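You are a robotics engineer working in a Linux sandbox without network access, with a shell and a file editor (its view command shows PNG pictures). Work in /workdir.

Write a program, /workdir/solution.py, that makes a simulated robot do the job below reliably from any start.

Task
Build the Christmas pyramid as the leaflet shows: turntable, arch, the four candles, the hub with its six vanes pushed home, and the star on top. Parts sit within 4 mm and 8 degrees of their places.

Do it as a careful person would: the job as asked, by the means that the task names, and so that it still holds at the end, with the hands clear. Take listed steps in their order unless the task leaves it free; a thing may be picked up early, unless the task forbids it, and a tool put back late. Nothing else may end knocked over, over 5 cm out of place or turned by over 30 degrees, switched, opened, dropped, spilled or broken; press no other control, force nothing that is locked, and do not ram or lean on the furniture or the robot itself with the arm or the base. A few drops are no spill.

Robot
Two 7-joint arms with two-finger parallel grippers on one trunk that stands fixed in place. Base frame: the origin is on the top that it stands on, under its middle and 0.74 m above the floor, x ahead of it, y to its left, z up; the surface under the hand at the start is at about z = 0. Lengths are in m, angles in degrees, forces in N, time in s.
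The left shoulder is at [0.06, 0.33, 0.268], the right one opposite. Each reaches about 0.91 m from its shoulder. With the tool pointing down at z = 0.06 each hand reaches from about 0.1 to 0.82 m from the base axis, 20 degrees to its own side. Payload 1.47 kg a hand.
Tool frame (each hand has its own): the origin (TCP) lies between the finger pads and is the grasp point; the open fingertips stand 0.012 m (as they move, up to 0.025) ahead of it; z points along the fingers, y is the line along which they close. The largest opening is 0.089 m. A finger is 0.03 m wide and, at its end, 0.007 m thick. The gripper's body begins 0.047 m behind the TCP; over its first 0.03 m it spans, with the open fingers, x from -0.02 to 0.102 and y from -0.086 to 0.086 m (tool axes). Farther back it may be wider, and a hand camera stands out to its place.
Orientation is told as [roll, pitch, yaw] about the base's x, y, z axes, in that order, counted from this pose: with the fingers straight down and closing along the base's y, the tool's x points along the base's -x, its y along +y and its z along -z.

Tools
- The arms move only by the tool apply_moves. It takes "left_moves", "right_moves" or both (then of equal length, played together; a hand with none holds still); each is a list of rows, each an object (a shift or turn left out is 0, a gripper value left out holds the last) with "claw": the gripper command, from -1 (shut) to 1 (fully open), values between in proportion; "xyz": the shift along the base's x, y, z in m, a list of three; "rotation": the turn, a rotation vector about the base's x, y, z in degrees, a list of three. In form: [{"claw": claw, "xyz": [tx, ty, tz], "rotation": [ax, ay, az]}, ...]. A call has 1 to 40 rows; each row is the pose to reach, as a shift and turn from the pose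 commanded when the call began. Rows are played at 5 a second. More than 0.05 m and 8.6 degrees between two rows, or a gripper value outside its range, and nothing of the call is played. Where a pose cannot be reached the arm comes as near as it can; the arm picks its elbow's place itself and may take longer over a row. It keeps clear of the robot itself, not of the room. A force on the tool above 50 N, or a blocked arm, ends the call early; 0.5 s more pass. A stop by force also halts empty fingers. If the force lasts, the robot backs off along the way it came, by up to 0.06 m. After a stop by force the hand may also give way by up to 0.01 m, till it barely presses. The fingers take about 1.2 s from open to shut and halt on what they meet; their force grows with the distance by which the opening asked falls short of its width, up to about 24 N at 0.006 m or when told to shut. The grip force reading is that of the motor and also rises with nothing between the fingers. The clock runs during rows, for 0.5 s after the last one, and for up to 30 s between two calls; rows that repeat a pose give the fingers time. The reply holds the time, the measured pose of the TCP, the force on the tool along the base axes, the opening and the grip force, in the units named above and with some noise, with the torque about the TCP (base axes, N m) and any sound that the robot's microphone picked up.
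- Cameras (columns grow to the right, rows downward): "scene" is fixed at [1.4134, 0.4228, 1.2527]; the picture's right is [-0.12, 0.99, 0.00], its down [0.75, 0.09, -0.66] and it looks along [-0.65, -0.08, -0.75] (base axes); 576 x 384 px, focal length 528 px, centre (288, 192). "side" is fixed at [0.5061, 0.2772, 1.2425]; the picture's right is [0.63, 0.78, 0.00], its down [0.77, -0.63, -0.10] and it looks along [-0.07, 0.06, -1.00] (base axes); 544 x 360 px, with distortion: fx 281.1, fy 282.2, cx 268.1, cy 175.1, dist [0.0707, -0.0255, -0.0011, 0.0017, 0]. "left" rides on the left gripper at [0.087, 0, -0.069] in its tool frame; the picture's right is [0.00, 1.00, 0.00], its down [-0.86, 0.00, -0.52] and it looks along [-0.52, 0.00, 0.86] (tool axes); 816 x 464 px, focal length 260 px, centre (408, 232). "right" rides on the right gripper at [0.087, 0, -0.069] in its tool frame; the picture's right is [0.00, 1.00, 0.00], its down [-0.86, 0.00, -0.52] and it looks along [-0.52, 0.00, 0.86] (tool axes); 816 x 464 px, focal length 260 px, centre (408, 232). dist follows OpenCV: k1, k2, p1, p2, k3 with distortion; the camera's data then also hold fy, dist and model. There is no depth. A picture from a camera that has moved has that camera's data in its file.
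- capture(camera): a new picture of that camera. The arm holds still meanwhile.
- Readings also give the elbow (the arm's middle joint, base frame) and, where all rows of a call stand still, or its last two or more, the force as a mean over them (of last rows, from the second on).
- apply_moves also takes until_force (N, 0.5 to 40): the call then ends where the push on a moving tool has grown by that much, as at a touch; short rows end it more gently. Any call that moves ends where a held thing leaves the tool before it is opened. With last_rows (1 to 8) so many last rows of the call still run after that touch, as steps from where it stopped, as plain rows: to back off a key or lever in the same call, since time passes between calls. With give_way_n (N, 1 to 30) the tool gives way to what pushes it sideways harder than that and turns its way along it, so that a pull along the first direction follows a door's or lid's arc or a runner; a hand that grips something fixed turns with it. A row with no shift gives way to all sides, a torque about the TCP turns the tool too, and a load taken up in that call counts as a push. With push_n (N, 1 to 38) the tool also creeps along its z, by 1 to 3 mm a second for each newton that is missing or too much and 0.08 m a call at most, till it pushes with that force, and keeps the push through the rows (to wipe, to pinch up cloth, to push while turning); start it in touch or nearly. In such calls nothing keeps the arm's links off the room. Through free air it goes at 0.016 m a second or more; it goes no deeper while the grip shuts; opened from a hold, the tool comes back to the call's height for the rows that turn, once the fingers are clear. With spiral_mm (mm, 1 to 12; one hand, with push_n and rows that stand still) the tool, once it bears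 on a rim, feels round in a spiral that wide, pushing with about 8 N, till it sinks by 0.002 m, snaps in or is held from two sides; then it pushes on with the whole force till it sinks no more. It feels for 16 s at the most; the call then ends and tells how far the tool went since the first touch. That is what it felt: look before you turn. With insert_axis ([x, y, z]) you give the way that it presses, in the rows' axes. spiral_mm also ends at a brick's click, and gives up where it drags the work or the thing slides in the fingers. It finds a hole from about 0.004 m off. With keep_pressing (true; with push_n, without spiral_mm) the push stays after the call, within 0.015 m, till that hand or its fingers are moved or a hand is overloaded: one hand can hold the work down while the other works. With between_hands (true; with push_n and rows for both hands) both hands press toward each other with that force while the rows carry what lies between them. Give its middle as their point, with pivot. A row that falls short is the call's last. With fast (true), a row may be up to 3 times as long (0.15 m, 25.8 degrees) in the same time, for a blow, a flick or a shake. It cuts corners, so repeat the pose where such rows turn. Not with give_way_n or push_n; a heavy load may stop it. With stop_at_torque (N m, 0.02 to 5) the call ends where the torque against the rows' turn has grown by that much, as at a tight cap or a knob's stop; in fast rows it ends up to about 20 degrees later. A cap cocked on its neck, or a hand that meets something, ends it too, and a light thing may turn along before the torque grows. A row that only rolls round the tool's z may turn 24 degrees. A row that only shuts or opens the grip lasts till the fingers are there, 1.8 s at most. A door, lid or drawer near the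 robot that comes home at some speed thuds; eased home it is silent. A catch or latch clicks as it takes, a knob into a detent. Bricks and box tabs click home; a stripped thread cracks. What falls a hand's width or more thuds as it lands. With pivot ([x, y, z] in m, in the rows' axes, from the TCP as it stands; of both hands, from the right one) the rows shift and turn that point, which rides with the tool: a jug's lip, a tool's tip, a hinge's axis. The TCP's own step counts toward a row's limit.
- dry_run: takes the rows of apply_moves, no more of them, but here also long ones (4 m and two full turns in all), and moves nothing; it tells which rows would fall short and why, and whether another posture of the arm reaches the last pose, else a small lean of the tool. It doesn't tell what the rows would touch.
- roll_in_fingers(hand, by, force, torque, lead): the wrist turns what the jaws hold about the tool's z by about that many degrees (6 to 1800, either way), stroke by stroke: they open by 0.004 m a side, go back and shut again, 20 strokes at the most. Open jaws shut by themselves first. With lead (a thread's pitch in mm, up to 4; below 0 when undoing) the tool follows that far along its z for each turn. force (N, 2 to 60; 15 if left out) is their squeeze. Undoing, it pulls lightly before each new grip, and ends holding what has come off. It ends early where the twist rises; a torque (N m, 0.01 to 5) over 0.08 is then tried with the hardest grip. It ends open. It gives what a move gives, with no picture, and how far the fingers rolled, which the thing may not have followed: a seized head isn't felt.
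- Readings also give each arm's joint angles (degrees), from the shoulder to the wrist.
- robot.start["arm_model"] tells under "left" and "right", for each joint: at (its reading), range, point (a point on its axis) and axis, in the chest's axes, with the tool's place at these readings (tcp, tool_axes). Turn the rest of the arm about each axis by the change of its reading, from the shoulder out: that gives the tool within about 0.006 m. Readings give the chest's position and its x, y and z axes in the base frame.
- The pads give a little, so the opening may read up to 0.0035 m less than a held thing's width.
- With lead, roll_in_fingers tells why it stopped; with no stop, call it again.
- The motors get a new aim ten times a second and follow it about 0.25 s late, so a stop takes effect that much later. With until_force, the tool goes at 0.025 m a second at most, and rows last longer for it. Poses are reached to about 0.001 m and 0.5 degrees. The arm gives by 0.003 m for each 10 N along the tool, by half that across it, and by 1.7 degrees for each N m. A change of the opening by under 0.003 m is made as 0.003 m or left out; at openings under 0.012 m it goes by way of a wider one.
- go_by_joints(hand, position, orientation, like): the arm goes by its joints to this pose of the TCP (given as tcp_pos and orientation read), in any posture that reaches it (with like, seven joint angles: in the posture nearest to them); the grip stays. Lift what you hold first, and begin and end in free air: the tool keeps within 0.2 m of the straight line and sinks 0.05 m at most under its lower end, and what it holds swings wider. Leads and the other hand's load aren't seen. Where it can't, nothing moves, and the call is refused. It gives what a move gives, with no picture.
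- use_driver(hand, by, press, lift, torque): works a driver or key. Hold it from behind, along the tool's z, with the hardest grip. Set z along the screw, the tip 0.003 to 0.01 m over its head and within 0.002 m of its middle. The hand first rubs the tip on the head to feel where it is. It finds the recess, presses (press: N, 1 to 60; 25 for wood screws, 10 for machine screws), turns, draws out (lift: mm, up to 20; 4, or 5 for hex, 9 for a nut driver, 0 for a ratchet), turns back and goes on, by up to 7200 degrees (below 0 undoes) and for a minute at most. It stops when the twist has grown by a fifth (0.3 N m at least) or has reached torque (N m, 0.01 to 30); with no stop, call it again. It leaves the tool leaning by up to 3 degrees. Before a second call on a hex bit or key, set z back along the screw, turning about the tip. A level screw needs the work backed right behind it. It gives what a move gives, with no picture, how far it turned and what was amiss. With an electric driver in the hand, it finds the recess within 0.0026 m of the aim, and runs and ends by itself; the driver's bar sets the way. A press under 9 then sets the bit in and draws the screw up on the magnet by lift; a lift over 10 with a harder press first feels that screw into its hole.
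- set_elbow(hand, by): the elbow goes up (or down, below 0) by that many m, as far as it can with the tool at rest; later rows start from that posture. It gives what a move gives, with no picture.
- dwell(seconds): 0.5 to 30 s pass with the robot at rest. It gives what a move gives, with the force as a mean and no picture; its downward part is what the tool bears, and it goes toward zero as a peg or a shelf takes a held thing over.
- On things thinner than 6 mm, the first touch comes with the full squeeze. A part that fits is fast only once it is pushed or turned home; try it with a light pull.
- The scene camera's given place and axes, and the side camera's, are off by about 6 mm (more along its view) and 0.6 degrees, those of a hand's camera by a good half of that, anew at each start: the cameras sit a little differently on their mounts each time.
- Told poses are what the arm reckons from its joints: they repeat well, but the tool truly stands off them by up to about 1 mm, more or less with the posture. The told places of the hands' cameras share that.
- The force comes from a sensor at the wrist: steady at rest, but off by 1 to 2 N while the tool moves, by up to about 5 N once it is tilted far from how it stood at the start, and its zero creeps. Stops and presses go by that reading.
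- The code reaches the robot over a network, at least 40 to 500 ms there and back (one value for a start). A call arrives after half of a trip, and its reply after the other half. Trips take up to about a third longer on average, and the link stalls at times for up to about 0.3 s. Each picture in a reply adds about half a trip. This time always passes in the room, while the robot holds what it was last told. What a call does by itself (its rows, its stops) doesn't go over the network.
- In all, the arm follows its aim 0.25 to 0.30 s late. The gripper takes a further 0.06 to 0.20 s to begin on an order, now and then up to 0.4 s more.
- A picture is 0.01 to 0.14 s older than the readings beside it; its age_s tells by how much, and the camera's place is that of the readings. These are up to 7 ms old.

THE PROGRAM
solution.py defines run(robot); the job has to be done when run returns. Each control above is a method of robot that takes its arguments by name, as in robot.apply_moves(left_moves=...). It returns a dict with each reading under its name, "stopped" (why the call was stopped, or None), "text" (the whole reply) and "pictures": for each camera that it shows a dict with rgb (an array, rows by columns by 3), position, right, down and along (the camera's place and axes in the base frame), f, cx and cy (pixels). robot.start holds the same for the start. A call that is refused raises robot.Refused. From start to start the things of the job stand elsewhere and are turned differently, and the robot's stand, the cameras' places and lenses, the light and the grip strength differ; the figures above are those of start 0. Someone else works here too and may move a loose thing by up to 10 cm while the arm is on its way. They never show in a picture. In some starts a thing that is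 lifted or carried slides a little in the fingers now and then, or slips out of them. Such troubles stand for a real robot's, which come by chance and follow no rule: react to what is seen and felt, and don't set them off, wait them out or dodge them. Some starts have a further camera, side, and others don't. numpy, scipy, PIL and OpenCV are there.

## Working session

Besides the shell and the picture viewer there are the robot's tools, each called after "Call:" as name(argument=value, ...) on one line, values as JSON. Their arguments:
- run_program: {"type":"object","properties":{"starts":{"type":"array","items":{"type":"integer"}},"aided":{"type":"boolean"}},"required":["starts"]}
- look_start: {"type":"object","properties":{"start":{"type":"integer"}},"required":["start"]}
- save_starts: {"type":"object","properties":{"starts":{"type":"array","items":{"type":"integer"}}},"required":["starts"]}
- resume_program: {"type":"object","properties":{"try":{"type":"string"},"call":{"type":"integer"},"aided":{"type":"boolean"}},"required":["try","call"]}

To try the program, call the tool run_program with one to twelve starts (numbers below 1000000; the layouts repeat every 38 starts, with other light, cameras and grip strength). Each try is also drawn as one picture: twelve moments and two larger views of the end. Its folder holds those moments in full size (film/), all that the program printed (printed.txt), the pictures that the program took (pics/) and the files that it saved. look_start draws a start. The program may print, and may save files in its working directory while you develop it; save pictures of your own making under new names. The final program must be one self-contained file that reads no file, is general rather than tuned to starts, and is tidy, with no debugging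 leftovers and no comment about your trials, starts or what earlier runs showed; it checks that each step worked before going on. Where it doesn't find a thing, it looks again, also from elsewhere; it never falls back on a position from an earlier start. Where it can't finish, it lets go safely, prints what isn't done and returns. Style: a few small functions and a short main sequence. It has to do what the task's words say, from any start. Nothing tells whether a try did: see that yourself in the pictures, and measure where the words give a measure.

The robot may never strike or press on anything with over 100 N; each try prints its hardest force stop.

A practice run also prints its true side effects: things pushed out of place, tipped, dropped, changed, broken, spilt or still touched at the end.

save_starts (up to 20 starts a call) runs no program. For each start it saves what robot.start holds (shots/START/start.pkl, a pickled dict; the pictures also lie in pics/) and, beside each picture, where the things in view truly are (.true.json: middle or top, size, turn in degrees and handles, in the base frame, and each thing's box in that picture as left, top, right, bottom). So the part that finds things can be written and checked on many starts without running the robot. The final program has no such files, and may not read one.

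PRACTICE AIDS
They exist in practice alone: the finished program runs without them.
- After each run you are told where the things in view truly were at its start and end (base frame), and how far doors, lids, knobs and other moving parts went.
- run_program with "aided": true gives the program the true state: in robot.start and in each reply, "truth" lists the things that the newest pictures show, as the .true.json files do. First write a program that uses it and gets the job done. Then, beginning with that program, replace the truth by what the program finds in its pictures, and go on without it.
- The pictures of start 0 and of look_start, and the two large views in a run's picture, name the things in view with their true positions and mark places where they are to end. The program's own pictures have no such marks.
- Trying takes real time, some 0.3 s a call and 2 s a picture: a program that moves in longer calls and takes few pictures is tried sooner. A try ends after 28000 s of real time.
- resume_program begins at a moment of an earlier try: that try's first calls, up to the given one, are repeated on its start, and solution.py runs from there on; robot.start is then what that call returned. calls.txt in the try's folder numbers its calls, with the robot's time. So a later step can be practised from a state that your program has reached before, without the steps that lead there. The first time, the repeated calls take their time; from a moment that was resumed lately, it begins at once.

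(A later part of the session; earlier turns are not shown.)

```bash
cd /workdir; cat src/1*.py src/2*.py
```

```text
"""Builds the Christmas pyramid from the parts on the table, as the leaflet shows.

Every thing is a small solid model. It is found by its colour in the pictures of the hand cameras
and then fitted to their edges; the same models keep the arms clear. Lengths are in mm, angles in
degrees, and a pose is a 4 x 4 matrix.
"""
import contextlib
import copy
import functools
import itertools
from collections import Counter, namedtuple

import cv2
import numpy as np
from numpy.linalg import inv, norm
from scipy.ndimage import binary_opening, maximum_filter
from scipy.sparse.csgraph import dijkstra
from scipy.spatial import ConvexHull
from scipy.spatial.distance import cdist
from scipy.spatial.transform import Rotation


class Hopeless(Exception):
    """The job can't be finished."""


class Trouble(Exception):
    """A step did not work."""


class NoWay(Trouble):
    """An arm can't get somewhere."""


class Missing(Trouble):
    """A thing has to be looked for again."""

    def __init__(self, thing, why="is not where it was"):
        super().__init__(f"the {NAMES[thing.shape]} {why}")
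        self.thing = thing


# ---------------------------------------------------------------- geometry

RANDOM = np.random.default_rng(0)
AROUND = Rotation.random(120, RANDOM).apply((0, 0, 1))


def pose(at=(0, 0, 0), turn=(0, 0, 0)):
    T = np.tile(np.eye(4), (*np.shape(at)[:-1], 1, 1))
    T[..., :3, :3], T[..., :3, 3] = Rotation.from_rotvec(turn, degrees=True).as_matrix(), at
    return T


def pose_of_axes(at, axes):
    return pose(at, Rotation.from_matrix(np.transpose(axes)).as_rotvec(degrees=True))


def shift(x=0, y=0, z=0):
    return pose((x, y, z))


def turn(x=0, y=0, z=0):
    return pose(turn=(x, y, z))


def turn_of(T):
    return Rotation.from_matrix(T[..., :3, :3]).as_rotvec(degrees=True)


def bearing_of(v):
    return np.degrees(np.arctan2(v[1], v[0]))


def yaw_of(T):
    return bearing_of(T[:, 0])


def tilt_of(T):
    return np.degrees(np.arccos(np.clip(T[2, 2], -1, 1)))


def level(T):
    """The pose set upright, if it leans only a little."""
    return shift(*T[:3, 3]) @ turn(z=yaw_of(T)) if tilt_of(T) < 10 else T


def apply(T, points):
    return np.asarray(points) @ np.swapaxes(T[..., :3, :3], -1, -2) + T[..., None, :3, 3]


def unit(v):
    return v / np.maximum(norm(v, axis=-1, keepdims=True), 1e-9)


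def one_per_cell(places, size):
    """The indices of the first place in each cell of a grid."""
    return np.unique(places // size, axis=0, return_index=True)[1]


class Frame:
    """A pose within a parent frame. With a shape it is a thing that is seen and kept clear of."""

    def __init__(self, local=np.eye(4), parent=None, shape=None):
        self.local, self.parent, self.shape = local, parent, shape

    @property
    def pose(self):
        return self.parent.pose @ self.local if self.parent else self.local

    @property
    def chain(self):
        """This frame and those that carry it."""
        return [self, *(self.parent.chain if self.parent else ())]

    @property
    def stack(self):
        """This thing and the things that it stands on."""
        return [frame for frame in self.chain if frame.shape]

    @property
    def holder(self):
        """The thing that this frame is fixed to, if any."""
        return next((frame for frame in self.chain[1:] if frame.shape), None)

    def rides_on(self, frame):
        return frame in self.chain

    def attach(self, parent):
        self.local, self.parent = inv(parent.pose) @ self.pose, parent

    def hides(self, eye, points):
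        back = inv(self.pose)
        return self.shape.hides(apply(back, [eye])[0], apply(back, points))


class Shape:
    """Convex solids, each a stack of corner loops, and marks: (loop, normal) drawn on their faces."""

    def __init__(self, solids, marks=()):
        self.solids = [np.asarray(loops, float) for loops in solids]
        edges, planes = zip(*map(self.edges_and_planes, self.solids))
        self.planes = np.vstack(planes)
        self.first = np.cumsum([0] + [len(p) for p in planes[:-1]])
        corners = np.vstack([loops.reshape(-1, 3) for loops in self.solids])
        self.centre = (corners.min(0) + corners.max(0)) / 2
        self.radius = norm(corners - self.centre, axis=1).max()
        edges = np.vstack(edges)
        middle, seam = edges[:, :2].mean(1), False
        for face, across in ((edges[:, 2], edges[:, 3]), (edges[:, 3], edges[:, 2])):
            under, over = (self.distance(middle + 0.6 * across + k * face) for k in (-0.6, 0.6))
            seam = seam | ((under < 0) & (over > 0))
        drawn = [np.stack([loop, np.roll(loop, -1, 0), loop * 0 + n, loop * 0 + n], 1) for loop, n in marks]
        self.start, self.end, self.face1, self.face2 = np.vstack([edges[~seam], *drawn]).transpose(1, 0, 2)
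        self.sharp = (self.face1 * self.face2).sum(1) < 0.6
        self.sharp[(~seam).sum():] = True
        self.points = np.linspace(self.start, self.end, 13).reshape(-1, 3)

    @staticmethod
    def edges_and_planes(loops):
        """Edges as (start, end, normal, normal) and bounding planes as (normal, offset)."""
        after = np.roll(loops, -1, 1)
        sides = unit(np.cross(after[:-1] - loops[1:], after[1:] - loops[:-1]))
        caps = unit(np.cross(loops, after).sum(1))[[0, -1], None].repeat(loops.shape[1], 1)
        faces, on = np.vstack([caps[:1], sides, caps[1:]]), np.vstack([loops[:1], loops])
        faces *= np.sign(((on - loops.mean((0, 1))) * faces).sum(2))[..., None]
        around = np.stack([loops, after, faces[:-1], faces[1:]], 2)
        along = np.stack([loops[:-1], loops[1:], faces[1:-1], np.roll(faces[1:-1], 1, 1)], 2)
        normals = np.vstack([faces.reshape(-1, 3), np.eye(3), -np.eye(3)])
        planes = np.c_[normals, (loops @ normals.T).max((0, 1))]
        return np.vstack([around, along]).reshape(-1, 4, 3), np.unique(planes.round(5), axis=0)

    def distance(self, points):
        """A lower bound of each point's distance from the shape, below zero inside it."""
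        return np.maximum.reduceat(points @ self.planes[:, :3].T - self.planes[:, 3], self.first, 1).min(1)

    def contour(self, eye, project, spacing):
        """Points on the edges that face the eye, evenly spaced in the projection, and the edges' directions."""
        front1, front2 = (((eye - self.start) * normal).sum(1) > 0 for normal in (self.face1, self.face2))
        shown = (front1 != front2) | (front1 & self.sharp)
        end, back = self.end[shown], (self.start - self.end)[shown]
        length = norm(project(end + back) - project(end), axis=1).clip(1e-6, 600)
        marks = np.arange(spacing / 2, length.sum(), spacing)
        k = np.searchsorted(length.cumsum(), marks)
        points = end[k] + back[k] * ((length.cumsum()[k] - marks) / length[k])[:, None]
        seen = ~self.hides(eye, points)
        return points[seen], unit(back[k])[seen]

    def contours(self):
        """Equally many contour points, and their directions, as seen from each side AROUND."""
        found = [np.array(self.contour(self.centre + 400 * side, lambda p: np.cross(p, side), 2)) for side in AROUND]
        return np.stack([each[:, np.linspace(0, each.shape[1] - 1, 32, dtype=int)] for each in found], 1)

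    def inner(self):
        """Some points within the shape."""
        points = self.centre + self.radius * RANDOM.uniform(-1, 1, (20000, 3))
        return points[self.distance(points) < -1][:16]

    def hides(self, eye, points):
        """Which of the points have the shape between them and the eye."""
        rays = points - eye
        hidden = norm(np.cross(unit(rays), self.centre - eye), axis=1) < self.radius
        rate = rays[hidden] @ self.planes[:, :3].T + 1e-9
        cut = (self.planes[:, 3] - 0.2 - self.planes[:, :3] @ eye) / rate
        enters = np.maximum.reduceat(np.where(rate < 0, cut, 0), self.first, 1).clip(0)
        leaves = np.minimum.reduceat(np.where(rate > 0, cut, 1), self.first, 1).clip(None, 1)
        hidden[hidden] = (enters < leaves).any(1)
        return hidden


def ring(r, z, x=0, y=0, n=24):
    a = (np.arange(n) + 0.5) * 2 * np.pi / n
    return np.c_[x + r * np.cos(a), y + r * np.sin(a), np.full(n, z)]


def oblong(w, d, z, x=0, y=0):
    return np.array([(x + i * w / 2, y + j * d / 2, z) for i, j in ((1, 1), (-1, 1), (-1, -1), (1, -1))])


def lathe(profile, x=0, y=0, n=24):
    return np.array([ring(r, z, x, y, n) for r, z in profile])


def box(w, d, z0, z1, x=0, y=0):
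    return np.array([oblong(w, d, z, x, y) for z in (z0, z1)])


def slab(w, d, corner=6):
    """A board with rounded corners."""
    loops = lathe([(corner, 0), (corner, 12)], n=16)
    return loops + np.sign(loops) * (w / 2 - corner, d / 2 - corner, 0)


def plate(outline, thickness, y=0):
    """An outline in the x-z plane, given a thickness."""
    return np.array([[(x, y + side * thickness / 2, z) for x, z in outline] for side in (-1, 1)])


def mirrored(half):
    return half + [(-x, z) for x, z in reversed(half)]


# ---------------------------------------------------------------- the things, each with its foot at z = 0

UP = (0, 0, 1)
SIDES = (-1, 1)
CUPS = [(57.3 * i, 57.3 * j) for i in SIDES for j in SIDES]
COLLARS = (-63, -21, 21, 63)
HOUSINGS = [(x, 25 * j) for j in SIDES for x in (-60, 0, 60)]
SLOTS = [turn(z=a) @ shift(28, 0, 14) @ turn(x=35) @ turn(y=90) @ turn(z=-90) for a in range(0, 360, 60)]
TREES = [(31 * np.cos(a), 31 * np.sin(a)) for a in np.radians((90, 210, 330))]
BOUGHS = ([(12.4, 33), (4.7, 48)], [(9.9, 48), (3.4, 65)], [(6.9, 65), (0.3, 82)])
STAR_RAY = [(0, 0), (5.3, 7.3), (0, 21), (-5.3, 7.3)]

BASE = Shape(
    [lathe([(99.8, 1), (99.8, 12.4), (95.8, 20)], n=64), lathe([(9, 20), (9, 38)]),
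     *(box(20.4, 22.2, 20, 38, 64 * i) for i in SIDES), *(lathe([(10.85, 20), (10.85, 34)], *c) for c in CUPS)],
    [(ring(3.3, 38), UP), *((oblong(12.8, 14.8, 38, 64 * i), UP) for i in SIDES),
     *((ring(7.5, 34, *c), UP) for c in CUPS)])
TURNTABLE = Shape(
    [lathe([(46, 20), (46, 26)], n=48), lathe([(6.9, 26), (6.9, 128), (3.5, 136)]), lathe([(3, 0), (3, 20)], n=12),
     lathe([(3, 136), (3, 191.5), (1.2, 196)], n=12), *(lathe(b, *t, n=16) for t in TREES for b in BOUGHS)])
TURNTABLE.inner = Shape(TURNTABLE.solids[:2]).inner  # only the disc and the column are wood
ARCH = Shape(
    [box(32, 14, 150, 164),
     *(plate([(58 * i, 0), (70 * i, 0), (70 * i, 106), (58 * i, 100.5)], 14) for i in SIDES),
     *(plate([(58 * i, 100.5), (70 * i, 106), (16 * i, 164), (16 * i, 150)], 14) for i in SIDES)],
    [(ring(3.55, 164), UP)])
CANDLE = Shape([lathe([(7, 0), (7, 66), (1.3, 74.5)])])
HUB = Shape(
    [lathe([(32.33, 0), (32.33, 26)], n=6), lathe([(2.9, 26), (2.9, 38)], n=12)],
    [(apply(slot, oblong(12.6, 3.6, 0)), slot[:3, 2]) for slot in SLOTS])
VANE = Shape([plate(mirrored([(6, 18), (21, 73.5), (14, 86)]), 3), box(12, 3, 0, 18)])
STAR = Shape(
    [lathe([(7.8, 0), (7.8, 13.5), (2, 22)]),
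     *(apply(shift(z=30) @ turn(y=a), plate(STAR_RAY, 4)) for a in range(0, 360, 72))])
BOARD = Shape(
    [slab(180, 130), lathe([(8, 12), (8, 30)], 0, -35), *(box(20.4, 22.2, 12, 30, 64 * i, 45) for i in SIDES)])
BLOCK = Shape([slab(170, 55), *(lathe([(11, 12), (11, 24)], x) for x in COLLARS)],
              [(ring(7.5, 24, x), UP) for x in COLLARS])
RACK = Shape([slab(190, 95, 8), *(box(20, 11, 12, 24, *h) for h in HOUSINGS)],
             [(oblong(12.6, 3.6, 24, *h), UP) for h in HOUSINGS])
LEAFLET = Shape([[oblong(420, 3, 0, 0, -95), oblong(420, 3, 266, 0, 52)], box(420, 192, 0, 2)])
TRUNK = Shape(
    [lathe([(53, 0), (53, 55)], n=12), box(170, 64, 55, 110, -43), lathe([(24, 110), (24, 900)], -25, n=12),
     *(lathe([(r, 0), (r, top)], 60, 330 * i, n=12) for i in SIDES for r, top in ((80, 130), (66, 300)))])
WALLS = np.array([(0.707, -0.707, 0, 386), (0.707, 0.707, 0, 480), (1, 0, 0, 210)])  # normal and offset

# The things that stand on the table: the turn after which each looks the same, and its colour at some heights.
LOOKS = {
    BASE: (180, {16: "wood"}), LEAFLET: (360, {1: "white"}), RACK: (180, {10: "wood"}), BLOCK: (180, {10: "wood"}),
    BOARD: (360, {10: "wood"}), TURNTABLE: (120, {24: "wood", 36: "fir", 52: "fir"}), HUB: (60, {8: "red", 22: "red"}),
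    STAR: (180, {4: "wood", 12: "wood", 30: "wood"})}
RED = (CANDLE, HUB)
NAMES = {BASE: "base", TURNTABLE: "turntable", ARCH: "arch", CANDLE: "candle", HUB: "hub", VANE: "vane", STAR: "star",
         BOARD: "parts board", BLOCK: "candle block", RACK: "vane rack", LEAFLET: "leaflet"}

# What holds the other parts at first, and the seats of all parts in the leaflet's order.
HOMES = {ARCH: (BOARD, [shift(0, 45, 12)]), CANDLE: (BLOCK, [shift(x, 0, 12) for x in COLLARS]),
         VANE: (RACK, [shift(*housing, 12) for housing in HOUSINGS])}
SEATS = {TURNTABLE: (BASE, [shift(z=22)]), ARCH: (BASE, [shift(z=20)]), CANDLE: (BASE, [shift(*c, 20) for c in CUPS]),
         HUB: (TURNTABLE, [shift(z=176)]), VANE: (HUB, [slot @ shift(z=-15) for slot in SLOTS]),
         STAR: (HUB, [shift(z=26)])}

# How a part is handled: the turn between equal seatings, how deep it goes into its seat and with
# what push (N), and its grips. The first is the usual one; the others also take it where it lies.
Kind = namedtuple("Kind", "seat_turn depth push grips")
Grip = namedtuple("Grip", "at width opening yaws")
FACES, EDGES, ANY = (0, 180), (90, 270), range(0, 360, 30)
KINDS = {
    TURNTABLE: Kind(30, 16, 3, [Grip((0, 0, 165), 6, 45, ANY), Grip((0, 0, 110), 14, 40, ANY)]),
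    ARCH: Kind(180, 48, 5, [Grip((0, 0, 158), 14, 45, FACES), *(Grip((64 * i, 0, 80), 12, 28, EDGES) for i in SIDES)]),
    CANDLE: Kind(30, 14, 5, [Grip((0, 0, 55), 14, 36, ANY), Grip((0, 0, 45), 14, 26, ANY)]),
    HUB: Kind(30, 20, 3, [Grip((0, 0, 17), 56, 76, ANY[1::2]), Grip((0, 0, 15), 64, 80, ANY[::2])]),
    VANE: Kind(180, 15, 8, [Grip((0, 0, 68), 3, 25, FACES), Grip((0, 0, 72), 42, 52, EDGES),
                            Grip((0, 0, 4), 12, 19, EDGES), Grip((0, 0, 36), 25, 38, EDGES)]),
    STAR: Kind(60, 12, 3, [Grip((0, 0, 44.5), 4, 30, FACES), Grip((0, 0, 36), 40, 52, EDGES)])}
```

```bash
cd /workdir; cat src/3*.py
```

```text
# ---------------------------------------------------------------- sight

DOWN = turn(y=180)
CAMERA = shift(86.8, 0, -69.8) @ turn(y=-31.13) @ turn(z=90)
TABLE_HUE = (-0.28, 0, -0.23)
LEVELS, LOW = (0, 12, 20), 50  # a fallen part lies flat at one of the levels, or askew on what is low


def looking(target, distance, heading, dip):
    """The tool pose whose camera sees the target from that distance, heading and dip."""
    camera = shift(*target) @ turn(z=heading) @ turn(y=90 + dip) @ turn(z=90) @ shift(z=-distance)
    return camera @ inv(CAMERA)


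class View:
    """One picture of a hand camera, and the parts of the robot that stood in its way."""

    def __init__(self, picture, mount=CAMERA, gains=1, robot_parts=()):
        told = pose_of_axes(np.multiply(picture["position"], 1000), [picture[k] for k in ("right", "down", "along")])
        self.picture, self.tool, self.mount = picture, told @ inv(CAMERA), mount
        self.camera = Frame(self.tool @ mount)
        self.robot_parts = [Frame(part.pose, shape=part.shape) for part in robot_parts]
        self.f, self.centre = picture["f"], np.array([picture["cx"], picture["cy"]]) - 0.5
        self.rgb = np.float32(np.asarray(picture["rgb"]) / 255 * gains).clip(0, 1)
        self.size = np.array(self.rgb.shape[1::-1])
        self.lab = cv2.cvtColor(self.rgb, cv2.COLOR_RGB2Lab)
        slope = cv2.Sobel(self.lab, -1, 1, 0) / 8 + 1j * cv2.Sobel(self.lab, -1, 0, 1) / 8
        grain = (slope ** 2).sum(2)
        grain /= np.abs(grain) + 6
        self.set_grain(np.dstack([grain.real, grain.imag]).astype(np.float32))

    def set_grain(self, grain):
        """The grain is the direction of the edge at each pixel, as a vector at twice its angle."""
        self.grain, self.soft_grain = grain, cv2.GaussianBlur(grain, (0, 0), 1.2)

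    def project(self, points):
        local = apply(inv(self.camera.pose), points)
        return self.f * local[..., :2] / np.maximum(local[..., 2:], 1) + self.centre


def sample(image, pixels):
    pixels = np.asarray(pixels, np.float32).clip(-9, 9999)
    return cv2.remap(image, pixels[..., 0], pixels[..., 1], cv2.INTER_LINEAR)


def pixels_and_normals(view, T, points, directions):
    pixels = view.project(apply(T, points))
    return pixels, unit(view.project(apply(T, points + directions)) - pixels)[..., ::-1] * (1, -1)


def outline(view, thing, scene):
    """Points on the thing's visible edges, in its own frame, and the edges' normals in the picture."""
    T, eye = thing.pose, view.camera.pose[:3, 3]
    points, directions = thing.shape.contour(apply(inv(T), [eye])[0], lambda p: view.project(apply(T, p)), 2.5)
    pixels, normals = pixels_and_normals(view, T, points, directions)
    seen = ((pixels > 4) & (pixels < view.size - 5)).all(1)
    for other in [*scene, *view.robot_parts]:
        seen[seen] = other is thing or ~other.hides(eye, apply(T, points[seen]))
    return points[seen], normals[seen]


def outlines(views, things, scene):
    found = [(view, thing, *outline(view, thing, scene)) for view in views for thing in things]
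    return [item for item in found if len(item[2]) > 3]


def agreement(grain, pixels, normals):
    """How clearly the picture has an edge of the expected direction at each pixel, from -1 to 1."""
    x, y, found = normals[..., 0], normals[..., 1], sample(grain, pixels)
    return found[..., 0] * (x * x - y * y) + found[..., 1] * 2 * x * y


def evidence(views, things, scene):
    """The agreement of the pictures with each visible point of the things' outlines."""
    return np.hstack([0, *(agreement(view.grain, view.project(apply(thing.pose, points))[None], normals)[0]
                           for view, thing, points, normals in outlines(views, things, scene))])


def support(views, things, scene):
    """How well the pictures bear out the things' poses; small if too little of them is in view."""
    scores = evidence(views, things, scene)
    return scores.sum() / max(25, len(scores))


def scan(views, things, scene, frame, spans, step=1.5):
    """Moves the frame to the best of a grid of poses: spans gives x, y, z and the turns about them."""
    edges = outlines(views, things, scene)
    if not edges:
        return 0
    T = frame.pose
    lever = max(norm(apply(inv(T) @ thing.pose, points), axis=1).mean() for _, thing, points, _ in edges)
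    steps = [step] * 3 + [np.degrees(step / lever)] * 3
    grid = np.array(list(itertools.product(*(np.linspace(-s, s, 2 * int(np.ceil(s / d)) + 1)
                                             for s, d in zip(spans, steps)))))
    moves, score = pose(grid[:, :3], grid[:, 3:]), 0
    for view, thing, points, normals in edges:
        every = 1 + len(points) // 120
        moved = T @ (inv(moves) if frame is view.camera else moves) @ inv(T) @ thing.pose
        pixels = view.project(apply(moved, points[::every]))
        score = score + every * agreement(view.soft_grain, pixels, normals[::every]).sum(1)
    frame.local = frame.local @ moves[np.argmax(score)]
    return score.max() / max(25, sum(len(edge[2]) for edge in edges))


def nearest_edges(view, pixels, normals, reach):
    """The distance along each normal to the picture's nearest clear edge, and a weight for it."""
    steps = np.arange(-reach - 1.5, reach + 1.51, 0.5)
    lines = pixels[:, None] + steps[:, None] * normals[:, None]
    profile = sum(sample(view.lab, lines + k * normals[:, None, ::-1] * (1, -1)) for k in (-1, 0, 1)) / 3
    slope = norm(profile[:, 4:] + profile[:, 3:-1] - profile[:, 1:-3] - profile[:, :-4], axis=2) / 3
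    before, peak, after, steps = slope[:, :-2], slope[:, 1:-1], slope[:, 2:], steps[3:-3]
    merit = ((peak >= before) & (peak > after)) * np.sqrt(peak) * np.exp(-(steps / reach) ** 2)
    best = np.arange(len(pixels)), merit.argmax(1)
    offset = steps[best[1]] + (before - after)[best] / 4 / np.minimum((before - 2 * peak + after)[best], -1e-6)
    return offset, (merit[best] > 0) * np.clip((peak[best] - 1) / 4, 0, 1)


def edge_equations(view, thing, points, normals, frames, reach):
    """How the frames' shifts and turns move each outline point across its edge, and how far off it is."""
    world, camera = apply(thing.pose, points), view.camera.pose
    local = apply(inv(camera), world)
    slope = np.c_[normals, -(normals * local[:, :2]).sum(1) / local[:, 2]] * view.f / local[:, 2:] @ camera[:3, :3].T
    columns = []
    for frame in frames:
        T, sign = frame.pose, thing.rides_on(frame) - view.camera.rides_on(frame)
        columns += [sign * slope @ T[:3, :3], sign * np.radians(np.cross(world - T[:3, 3], slope)) @ T[:3, :3]]
    return np.hstack(columns), *nearest_edges(view, view.project(world), normals, reach)


def fit(views, things, scene, freedom, reaches=(4, 3, 2, 1.5, 1.5)):
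    """Fits the things' outlines to the pictures. freedom: {frame: spread of its six coordinates}."""
    spread, total = np.concatenate(list(freedom.values())), 0
    for i, reach in enumerate(reaches):
        if i % 2 == 0:
            edges = outlines(views, things, scene)
        if not edges:
            return
        J, offset, weight = map(np.concatenate, zip(*(edge_equations(*edge, freedom, reach) for edge in edges)))
        J, step = J * spread, np.zeros(len(spread))
        for _ in range(5):
            w = weight / (1 + ((J @ step - offset) / (0.3 * reach)) ** 2)
            step = np.linalg.solve(J.T * w @ J + np.eye(len(spread)), J.T @ (w * offset) - total)
        total = total + step
        for frame, move in zip(freedom, (step * spread).reshape(-1, 6)):
            frame.local = frame.local @ pose(move[:3], move[3:])


def levels(rgb):
    return np.log(cv2.GaussianBlur(rgb, (0, 0), 0.7) + 0.05).transpose(2, 0, 1)


def white_balance(views):
    """The gains that give the table top, the greenest large area in the views, its proper hue."""
    r, g, b = np.hstack([levels(view.rgb) for view in views])
    table = r - g < np.percentile(r - g, 10)
    return np.exp([hue - np.median((level - g)[table]) for hue, level in zip(TABLE_HUE, (r, g, b))])


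def tint(rgb, colour):
    """How surely each pixel has the colour, from 0 to 1."""
    r, g, b = levels(rgb)
    red = r - g - np.maximum(g - b, 0) - 0.2
    pale = np.min([r - b - 0.1, r - g + 0.06, -red], 0)
    lead = {"red": red, "pale": pale, "wood": np.minimum(pale, r - b - 0.25),
            "white": np.min([0.25 - np.abs(r - b), r - g + 0.1, g + 1.4], 0),
            "green": np.minimum(g - r - 0.08, g - b), "fir": np.minimum(g - r - 0.2, g - (r + b) / 2 - 0.35)}[colour]
    return np.clip(lead / 0.08 + 0.5, 0, 1)


def tops_in(view, scene):
    """An image in which each solid of the scene is painted as the height of its top."""
    tops, things = np.full(view.rgb.shape[:2], -9, np.float32), scene + view.robot_parts
    solids = [apply(thing.pose, solid.reshape(-1, 3)) for thing in things for solid in thing.shape.solids]
    for corners in sorted(solids, key=lambda corners: corners[:, 2].max()):
        if corners[:, 2].max() > 0:
            hull = cv2.convexHull(view.project(corners).clip(-9999, 9999).astype(np.int32))
            cv2.fillConvexPoly(tops, hull, corners[:, 2].max())
    return cv2.dilate(tops, np.ones((3, 3)))


def colour_share(views, scene, colour, layer):
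    """The share of the views that show the colour at each place of a layer, leaving out what the scene may hide."""
    total = 0
    for view in views:
        shown = np.float32(tops_in(view, scene) < layer[0, 0, 2] - 1)
        total = total + sample(np.dstack([tint(view.rgb, colour) * shown, shown]), view.project(layer))
    return total[..., 0] / (total[..., 1] + 0.7)


def layers(xs, ys, heights):
    return np.stack(np.meshgrid(heights, xs, ys, indexing="ij"), -1)[..., [1, 2, 0]]


def table_outline(views):
    """The corners of the green table top."""
    places = layers(np.arange(-100, 1000, 8), np.arange(-600, 1100, 8), [0])[0]
    green = colour_share(views, [], "green", places) > 0.5
    return cv2.convexHull(places[binary_opening(green, iterations=2), :2].astype(np.float32))[:, 0]


def inset(table, places):
    """How far each place lies inside the table's outline."""
    inward = unit(np.roll(table, -1, 0) - table)[:, ::-1] * (-1, 1)
    return (np.asarray(places)[..., :2] @ inward.T - (table * inward).sum(1)).min(-1)


def guesses(views, scene, table, shape, rest):
    """Likely places on the table for a shape that rests so: where its colour fills it and ends beside it."""
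    period, colours = LOOKS[shape]
    step, heights = np.clip(shape.radius / 30, 2, 6), np.add(list(colours), rest[2, 3])
    places = layers(*(np.arange(c.min() - shape.radius, c.max() + shape.radius, step) for c in table.T), heights)
    across = step * np.arange(-(shape.radius // step) - 5, shape.radius // step + 6)
    probes = layers(across, across, heights)
    share = np.float32([colour_share(views, scene, colour, layer) for colour, layer in zip(colours.values(), places)])
    stride = int(np.ceil(np.radians(period / 12) * shape.radius / step / 3))
    yaws, scores = np.arange(0, period, period / 12 / stride), []
    for yaw in yaws:
        gap = shape.distance(apply(inv(turn(z=yaw) @ rest), probes.reshape(-1, 3))).reshape(probes.shape[:3]) / step
        inside, beside = (m / m.sum((1, 2), keepdims=True).clip(1) for m in (gap < 0.3, (gap > 1.5) & (gap < 4.5)))
        scores.append(np.mean([cv2.filter2D(layer, -1, kernel, borderType=cv2.BORDER_CONSTANT)
                               for layer, kernel in zip(share, inside - beside)], 0))
    scores = np.array(scores)
    best = scores.max(0) * (inset(table, places[0]) > -shape.radius ** 2 / 500)
    peaks = np.argwhere((best == maximum_filter(best, 9)) & (best > max(0.1, 0.7 * best.max())))
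    return [shift(*places[0, i, j, :2]) @ turn(z=yaws[k])
            for i, j in sorted(peaks, key=lambda peak: -best[tuple(peak)])[:4]
            for k in range(scores[:, i, j].argmax() % stride, len(yaws), stride) if scores[k, i, j] > 0.85 * best[i, j]]


def on_table(view, table):
    """Which pixels look at the table rather than past it."""
    pixels = (np.dstack(np.indices(view.size)).transpose(1, 0, 2) - view.centre) / view.f
    eye, rays = view.camera.pose[:3, 3], np.insert(pixels, 2, 1, 2) @ view.camera.pose[:3, :3].T
    return inset(table, eye - rays * eye[2] / rays[..., 2:]) > 6


def unexplained(view, scene, table, shape):
    """The view without what the scene and the floor account for. Its hints speak for or against the shape's colour."""
    known = np.uint8(tops_in(view, scene) > LOW)
    free = on_table(view, table) & (known == 0)
    alike = tops_in(view, [thing for thing in scene if (thing.shape in RED) == (shape in RED)]) > 0
    for _, thing, points, _ in outlines([view], scene, scene):
        for pixel in view.project(apply(thing.pose, points)).round().astype(int):
            cv2.circle(known, pixel, 2, 1, -1)
    view = copy.copy(view)
    view.set_grain(view.grain * (known == 0)[..., None])
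    view.soft_grain *= free[..., None]
    view.hints = np.float32(free * (np.where(alike, 1.25, 2) * tint(view.rgb, "red" if shape in RED else "pale") - 1))
    return view


def votes(views, points):
    return sum(sample(view.hints, view.project(points)) for view in views)


def likeness(views, shape, poses):
    """How well the shape's colour and edges show at each pose, less a cost for sinking in or hovering."""
    lowest = apply(poses, shape.points[::1 + len(shape.points) // 60])[..., 2].min(1)
    score = 0.5 * votes(views, apply(poses, shape.inner)).mean(1) - 0.05 * np.abs(lowest - lowest.clip(-2, LOW))
    for view in views:
        side = (apply(inv(poses), view.camera.pose[None, :3, 3])[:, 0] @ AROUND.T).argmax(1)
        score += agreement(view.soft_grain, *pixels_and_normals(view, poses, *shape.contours[:, side])).mean(1)
    return score


def distinct(poses, size):
    """The first of the poses in each cell of a grid over places and turns."""
    return poses[np.sort(one_per_cell(np.c_[poses[:, :3, 3], 30 * poses[:, :3, 2], 15 * abs(poses[:, :3, 1])], size))]


def fallen_guesses(views, table, shape):
    """Likely poses of a fallen part: random ones where its colour shows, bred to fit the views ever better."""
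    grid = layers(*(np.arange(c.min(), c.max(), 5) for c in table.T), np.arange(3, 2 * shape.radius + 20, 8))
    odds = np.ravel([votes(views, layer).clip(0) ** 2 + 1e-6 for layer in grid])
    poses = []
    for anchor in shape.inner:
        places = RANDOM.choice(grid.reshape(-1, 3), 30000, p=odds / odds.sum())
        drawn = pose(places, Rotation.random(len(places), RANDOM).as_rotvec(degrees=True)) @ shift(*-anchor)
        poses += list(drawn[votes(views, apply(drawn, shape.inner)).mean(1).argsort()[-2000:]])
    poses, centre = np.array(poses), shift(*shape.centre)
    for spread in np.geomspace(6, 0.7, 16):
        best = distinct(poses[np.argsort(-likeness(views, shape, poses))] @ centre, 10)[:int(300 * spread)]
        moves = 0.4 * spread * RANDOM.standard_t(2, (8 * len(best), 6))
        varied = best.repeat(8, 0) @ pose(moves[:, :3], moves[:, 3:] * 120 / shape.radius)
        poses = np.vstack([best, varied]) @ inv(centre)
    return distinct(best, 16)[:8] @ inv(centre)


def rested(T, shape):
    """The pose with the lowest face of the shape's hull set flat on the table."""
    faces, centre = ConvexHull(apply(T, shape.points)).equations[:, :3], shift(*apply(T, [shape.centre])[0])
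    T = centre @ turn(*np.degrees(np.cross(UP, faces[faces[:, 2].argmin()]))) @ inv(centre) @ T
    return shift(z=-apply(T, shape.points)[:, 2].min()) @ T
```

```bash
cd /workdir; cat src/4*.py
```

```text
# ---------------------------------------------------------------- arms

OPEN = 89
HOME = np.array([0, -30, 0, 118, 0, 92, 0])

# Balls (link, x, y, z, radius) that cover an arm as it stands straight up from its shoulder.
ARM = np.array([
    (0, 0, 45, 0, 58), (1, 0, -65, 0, 58), (1, 0, -55, 90, 55), (1, 0, 0, 160, 54), (2, 0, 0, 235, 50),
    (2, 52, -5, 293, 54), (3, 52, 70, 293, 50), (3, 15, 75, 340, 48), (3, -22, 75, 385, 50), (3, -25, 5, 395, 48),
    (3, -25, 0, 450, 46), (4, -25, 0, 505, 46), (4, -25, 52, 570, 42), (4, -25, 64, 635, 44), (5, -25, -10, 635, 46),
    (5, -101, 0, 635, 46), (5, -101, 0, 700, 46)])
SHOULDER = 3  # so many of the balls are the shoulder
ELBOW_ROOM = 20  # the robot itself keeps about this much more round an arm's links


class Linkage:
    """The kinematics of one arm, for many postures at a time."""

    def __init__(self, start, name):
        model = start["arm_model"][name]
        chest = pose_of_axes(np.multiply(start["chest position"], 1000), start["chest axes"])
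        self.zero, (self.low, self.high) = np.array(model["at"]), np.array(model["range"], float).T
        self.low[1], self.low[3], self.high[5] = -100, 27, 166  # short of lying back, stretching and folding right up
        self.low[6], self.high[6] = -166, 166
        self.points = apply(chest, np.multiply(model["point"], 1000))
        self.axes = unit(np.array(model["axis"]) @ chest[:3, :3].T)
        self.tool = chest @ pose_of_axes(np.multiply(model["tcp"], 1000), model["tool_axes"])
        self.screws = np.zeros((7, 4, 4))
        self.screws[:, :3, :3] = np.cross(np.eye(3), self.axes[:, None])
        self.screws[:, :3, 3] = np.cross(self.points, self.axes)
        self.balls = apply(inv(self.links(np.zeros(7))[0, ARM[:, 0]]), self.points[0] + ARM[:, None, 1:4])

    def links(self, postures):
        """How each posture moves each link."""
        angle = np.radians(np.atleast_2d(postures) - self.zero)[..., None, None]
        T = np.eye(4) + np.sin(angle) * self.screws + (1 - np.cos(angle)) * (self.screws @ self.screws)
        for i in range(1, 7):
            T[:, i] = T[:, i - 1] @ T[:, i]
        return T

    def forward(self, postures):
        return self.links(postures)[:, 6] @ self.tool

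    def inverse(self, goal, postures):
        """Postures near the given ones for the tool pose, and which of them reach it."""
        postures, barred = np.array(postures, float, ndmin=2), False
        for _ in range(30):
            links = self.links(postures)
            tool, joints = links[:, 6] @ self.tool, apply(links, self.points[:, None])[:, :, 0]
            axes = (links[..., :3, :3] @ self.axes[..., None])[..., 0]
            error = np.c_[(goal - tool)[:, :3, 3] / 300, np.radians(turn_of(goal @ inv(tool)))]
            reached = norm(error, axis=1) < 1e-3
            if reached.all():
                break
            J = np.dstack([np.cross(axes, tool[:, None, :3, 3] - joints) / 300, axes]) * np.where(barred, 0.1, 1)
            step = np.degrees(J @ np.linalg.solve(J.mT @ J + 1e-3 * np.eye(6), error[..., None]))[..., 0]
            wanted = postures + step / np.maximum(1, np.abs(step).max(1, keepdims=True) / 30)
            postures = wanted.clip(self.low + 6, self.high - 6)
            barred = (postures != wanted)[..., None]
        return postures, reached

    def seeds(self, goal):
        """Postures from which the inverse finds the different ways to reach the goal."""
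        bearing = bearing_of(goal[:3, 3] - self.points[0]) * self.axes[0, 2]
        return np.array([(bearing - swing, 0, swing, 100, roll, 80, wrist)
                         for swing in (-60, 0, 60) for roll in (-80, 0, 80) for wrist in (-120, 0, 120)])

    def strain(self, postures):
        """A cost for twisted postures, a straight arm and joints near their limits."""
        room = np.minimum(postures - self.low, self.high - postures)
        return 0.5 * np.abs(postures[:, 2]) + 0.2 * np.abs(postures[:, 4]) + 3 * np.maximum(25 - room, 0).sum(1)


def tip_ahead(width):
    """How far the fingertips stand ahead of the TCP at this opening."""
    return np.sqrt(55 ** 2 - (width / 2 - 8.9) ** 2) - 30.1


def fingers_shape(width):
    tip = tip_ahead(width)
    pad = mirrored([(15.3, tip - 37), (15.3, tip - 1.4), (13.9, tip)])
    shape = Shape([*(plate(pad, 6.8, (width / 2 + 3.9) * i) for i in SIDES),
                   *(box(18, 5.6, tip - 37, tip - 10, 0, (width / 2 + 10.1) * i) for i in SIDES)])
    shape.sharp[:] = False
    return shape


def gripper_shape(width):
    """The knuckles and the housing, a little oversized."""
    tip = tip_ahead(width)
    knuckles = [[oblong(36, 20, tip - 24, 0, (width / 2 + 10) * i), oblong(36, 50, -60, 0, (width / 4 + 35) * i)]
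                for i in SIDES]
    return Shape([*knuckles, [oblong(58, 102, -47), oblong(76, 102, -70), oblong(76, 102, -200)]])


def gripper_balls(width):
    """Balls (x, y, z, radius) that cover the gripper and its camera."""
    tip, half = tip_ahead(width), width / 2
    side = [*((x, half + 3.5, tip - 5, 5) for x in (-10.5, 0, 10.5)),
            *((x, half + 4.5, tip - z, 7) for x in (-8, 8) for z in (16, 29)), (0, half + 9, tip - 19, 9),
            (0, half + 9, tip - 38, 15), (0, half / 2 + 30, -38, 19), (0, half / 2 + 36, -60, 24),
            (0, 22, -75, 31), (0, 16, -100, 38), (0, 10, -130, 40)]
    middle = [(-38, 0, -100, 22), (-38, 0, -125, 22), (86, 0, -70, 24), (74, 0, -105, 14), (56, 0, -132, 16)]
    return np.array(middle + [(x, y * i, z, r) for x, y, z, r in side for i in SIDES])


def crowding(gaps):
    """A cost for the gaps between a posture's balls and their surroundings."""
    return (np.maximum(25 - gaps, 0) ** 2 / 50 + 100 * np.maximum(3 - gaps, 0)).sum(-1)


class Hand:
    """One arm with its gripper and camera."""

    def __init__(self, cell, name, parking):
        self.cell, self.name, self.linkage = cell, name, Linkage(cell.robot.start, name)
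        self.parked = np.r_[parking, HOME[1:]]
        self.mount, self.gains, self.opening, self.shunned = CAMERA, 1, OPEN, []
        self.held = self.origin = self.anchored = None
        self.tool = Frame()
        self.grip, self.fingers, self.housing = (Frame(parent=self.tool) for _ in range(3))
        self.read(cell.robot.start)

    def read(self, reply):
        reading = lambda key: np.array(reply[f"{self.name}_{key}"])
        orientation = Rotation.from_euler("xyz", reading("orientation"), degrees=True).as_rotvec(degrees=True)
        self.tool.local = pose(reading("tcp_pos") * 1000, orientation) @ DOWN
        self.posture, self.width = reading("joint angles"), np.clip(reading("width") * 1000, 0, OPEN)
        self.load = -reading("force")[2]
        self.fingers.shape, self.housing.shape = fingers_shape(self.width - 2), gripper_shape(self.width)
        return reply

    @property
    def other(self):
        return next(hand for hand in self.cell.hands if hand is not self)

    @property
    def waiting(self):
        """The posture in which this arm waits while the other one works."""
        return self.posture if self.anchored else self.parked

    def look(self):
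        picture = self.cell.robot.capture(camera=self.name)["pictures"][self.name]
        grippers = [part for hand in self.cell.hands for part in (hand.fingers, hand.housing)]
        view = View(picture, self.mount, self.gains, grippers)
        self.tool.local = view.tool
        return view

    def calibrate(self, views):
        """Finds the camera's colour cast, and how it sits, from the open fingers: they stay dark in all views."""
        view = View({**views[0].picture, "rgb": np.max([view.picture["rgb"] for view in views], 0)})
        fingers = [Frame(view.tool, shape=fingers_shape(self.width))]
        scan([view], fingers, [], view.camera, (12, 12, 24, 0, 0, 0), 1.2)
        fit([view], fingers, [], {view.camera: (5, 5, 5, 0.15, 0.15, 0.15)}, (2, 1.5, 1.5))
        self.mount, self.gains = inv(view.tool) @ view.camera.pose, white_balance(views)
        return [View(view.picture, self.mount, self.gains, view.robot_parts) for view in views]

    def balls(self, postures, width=None):
        """Centres and radii of balls that cover the arm, the gripper and what it holds."""
        links = self.linkage.links(postures)
        carried = gripper_balls(self.width if width is None else width)
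        if self.held and width is None:
            points = apply(inv(self.tool.pose) @ self.held.pose, self.held.shape.points)
            points = points[one_per_cell(points, 12)]
            carried = np.vstack([carried, np.c_[points, np.full(len(points), 4)]])
        arm = apply(links[:, ARM[:, 0]], self.linkage.balls)[:, :, 0]
        return np.hstack([arm, apply(links[:, 6] @ self.linkage.tool, carried[:, :3])]), np.r_[ARM[:, 4], carried[:, 3]]

    def gaps(self, postures, width=None, beside=None):
        """The distance from each ball of each posture to the nearest thing, the room or the other arm."""
        centres, radii = self.balls(postures, width)
        others, other_radii = self.other.balls(self.other.posture if beside is None else beside)
        wider = lambda radii: radii + ELBOW_ROOM * (np.arange(len(radii)) < len(ARM))
        points = centres[:, SHOULDER:].reshape(-1, 3)
        to_arm = np.min([(cdist(points, each) - wider(other_radii)).min(1) for each in others], 0)
        return np.minimum(self.cell.distance(points, self.tool).reshape(len(centres), -1) - radii[SHOULDER:],
                          to_arm.reshape(len(centres), -1) - wider(radii)[SHOULDER:])

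    def plan(self, poses, margin=0, **options):
        """The cost and the posture in which to begin a straight run through the poses."""
        postures, reached = self.linkage.inverse(poses[0], [self.posture, *self.linkage.seeds(poses[0])])
        if not reached.any():
            return np.inf, None
        first = postures = postures[reached]
        cost = 0.1 * np.abs(first - self.posture).max(1) + 60 * (poses[0][2, 0] < -0.5)
        cost += sum(200 * (np.abs(first - posture)[:, :6].max(1) < 12) for posture in self.shunned)
        for goal in poses:
            postures, reached = self.linkage.inverse(goal, postures)
            gaps = self.gaps(postures, **options)
            effort = (crowding(gaps) + self.linkage.strain(postures)) / len(poses)
            cost += np.where(reached & (gaps.min(1) > margin), effort, np.inf)
        return cost.min(), first[cost.argmin()]

    def leg_cost(self, start, end):
        """A cost for the straight way in joint space: best clear of all things, with a load low and over the table."""
        postures = np.linspace(start, end, 3 + int(np.abs(end - start).max() / 3))
        gaps, tool = self.gaps(postures), self.linkage.forward(postures)[:, :3, 3]
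        centres, radii = self.balls(postures)
        low = (centres[..., 2] - radii < self.cell.unknown_height)[1:, SHOULDER:]
        blind = (norm(np.diff(centres[:, SHOULDER:, :2], axis=0), axis=2) * low).max(1).sum()
        sag = min(tool[0, 2], tool[-1, 2]) - tool[:, 2].min()
        swing = norm(tool - np.linspace(tool[0], tool[-1], len(tool)), axis=1).max()
        barred = (gaps < np.minimum(gaps[0], gaps[-1]).clip(None, 4) - 2).any() or sag > 40 or swing > 170
        exposed = self.held and max(0, tool[:, 2].max() - 400) + 5 * max(0, 50 - inset(self.cell.table, tool).min())
        return np.inf if barred else 3 * crowding(gaps - 5).sum() + 30 * blind + (exposed or 0)

    def route(self, goal, refused):
        """Postures that lead from the present one to the goal, over the top of the things, if any do."""
        stops = [self.posture, goal]
        for posture in stops[:2]:
            tool = self.linkage.forward(posture)[0]
            for raised in (shift(z=70) @ tool, shift(z=150) @ tool, shift(z=260) @ tool, tool @ shift(z=-70)):
                stops += [p for p, reached in zip(*self.linkage.inverse(raised, posture)) if reached]
        for share in (0, 0.5, 1):
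            between = (1 - share) * self.posture + share * goal
            folded = np.r_[between[0] + between[2], HOME[1:6], between[6]]
            stops += [folded, (between + folded) / 2]
        detours = np.tile(stops, (3, 1)) + np.random.default_rng(0).normal(0, 20, (3 * len(stops), 7))
        detours = detours.clip(self.linkage.low + 10, self.linkage.high - 10)
        detours = detours[self.gaps(detours).min(1) > 25]
        stops, tolls = [*stops, *detours], [40] * len(stops) + [150] * len(detours)
        cost, checked = cdist(stops, stops, "chebyshev") + tolls, set()
        while True:
            total, previous = dijkstra(cost, indices=0, return_predecessors=True)
            if np.isinf(total[1]):
                return []
            path = [1]
            while path[0] != 0:
                path.insert(0, previous[path[0]])
            legs = set(zip(path, path[1:])) - checked
            if not legs:
                return [stops[i] for i in path[1:]]
            for i, j in legs:
                barred = any(np.abs(np.r_[stops[i], stops[j]] - leg).max() < 8 for leg in refused)
                cost[i, j] += np.inf if barred else self.leg_cost(stops[i], stops[j])
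            checked |= legs

    def leg(self, posture, halvings=2):
        """Goes straight by the joints to the posture, in halves if the robot won't do it in one."""
        tool = self.linkage.forward(posture)[0]
        orientation = Rotation.from_matrix((tool @ DOWN)[:3, :3]).as_euler("xyz", degrees=True)
        try:
            if self.command("go_by_joints", hand=self.name, position=list(tool[:3, 3] / 1000),
                            orientation=list(orientation), like=list(posture)):
                raise NoWay(f"the {self.name} arm was stopped on its way")
        except self.cell.robot.Refused:
            if not halvings:
                raise
            for stop in ((self.posture + posture) / 2, posture):
                self.leg(stop, halvings - 1)

    def travel(self, goal):
        """Goes to the posture, keeping clear of everything. If it can't, that posture is shunned."""
        refused = []
        while len(refused) < 4 and (postures := self.route(goal, refused)):
            try:
                for posture in postures:
                    self.leg(posture)
                return
            except self.cell.robot.Refused:
                refused.append(np.r_[self.posture, posture])
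        self.shunned.append(goal)
        raise NoWay(f"the {self.name} arm finds no way")

    def go(self, *poses, **options):
        """Travels to the first pose, in a posture that suits the others too."""
        cost, posture = self.plan(poses, **options)
        if np.isinf(cost):
            raise NoWay(f"the {self.name} hand can't get there")
        self.travel(posture)

    def park(self):
        """Folds the arm away over its own side of the table, unless it steadies the work."""
        if not self.anchored and np.abs(self.posture - self.parked)[:6].max() > 8:
            self.travel(np.r_[self.parked[:6], np.clip(self.posture[6], -120, 120)])

    def command(self, tool, **arguments):
        reply = getattr(self.cell.robot, tool)(**arguments)
        for hand in self.cell.hands:
            hand.read(reply)
        for hand in self.cell.hands:
            if hand.held and (hand.width < 1 or f"({hand.name} hand): the held thing left" in str(reply["stopped"])):
                part, hand.held, hand.anchored = hand.held, None, None
                raise Missing(part, "slipped out of the fingers")
        return reply["stopped"]

    def move(self, goal, step=5, force=5, pressing=False):
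        """Brings the held part, or else the tool, straight to the goal, by so many mm a row.

        It presses with that force all the way, or else stops on meeting it and tells so.
        Turns too small for the arm to follow are left out.
        """
        now = (self.held or self.tool).pose
        way, turning, pivot = (goal - now)[:3, 3], turn_of(goal @ inv(now)), (now - self.tool.pose)[:3, 3]
        turning *= norm(turning) > 0.8
        count = int(min(38, max(norm(way) / step, norm(turning) / 6))) + 1
        rows = [{"xyz": list(way * i / count / 1000), "rotation": list(turning * i / count)}
                for i in [*range(1, count + 1), count]]
        arguments = {f"{self.name}_moves": rows, "push_n" if pressing else "until_force": force}
        return self.command("apply_moves", pivot=list(pivot / 1000), **arguments)

    def jaws(self, width):
        if abs(width - self.width) > 1:
            self.command("apply_moves", **{f"{self.name}_moves": [{"claw": 2 * width / OPEN - 1}]})
```

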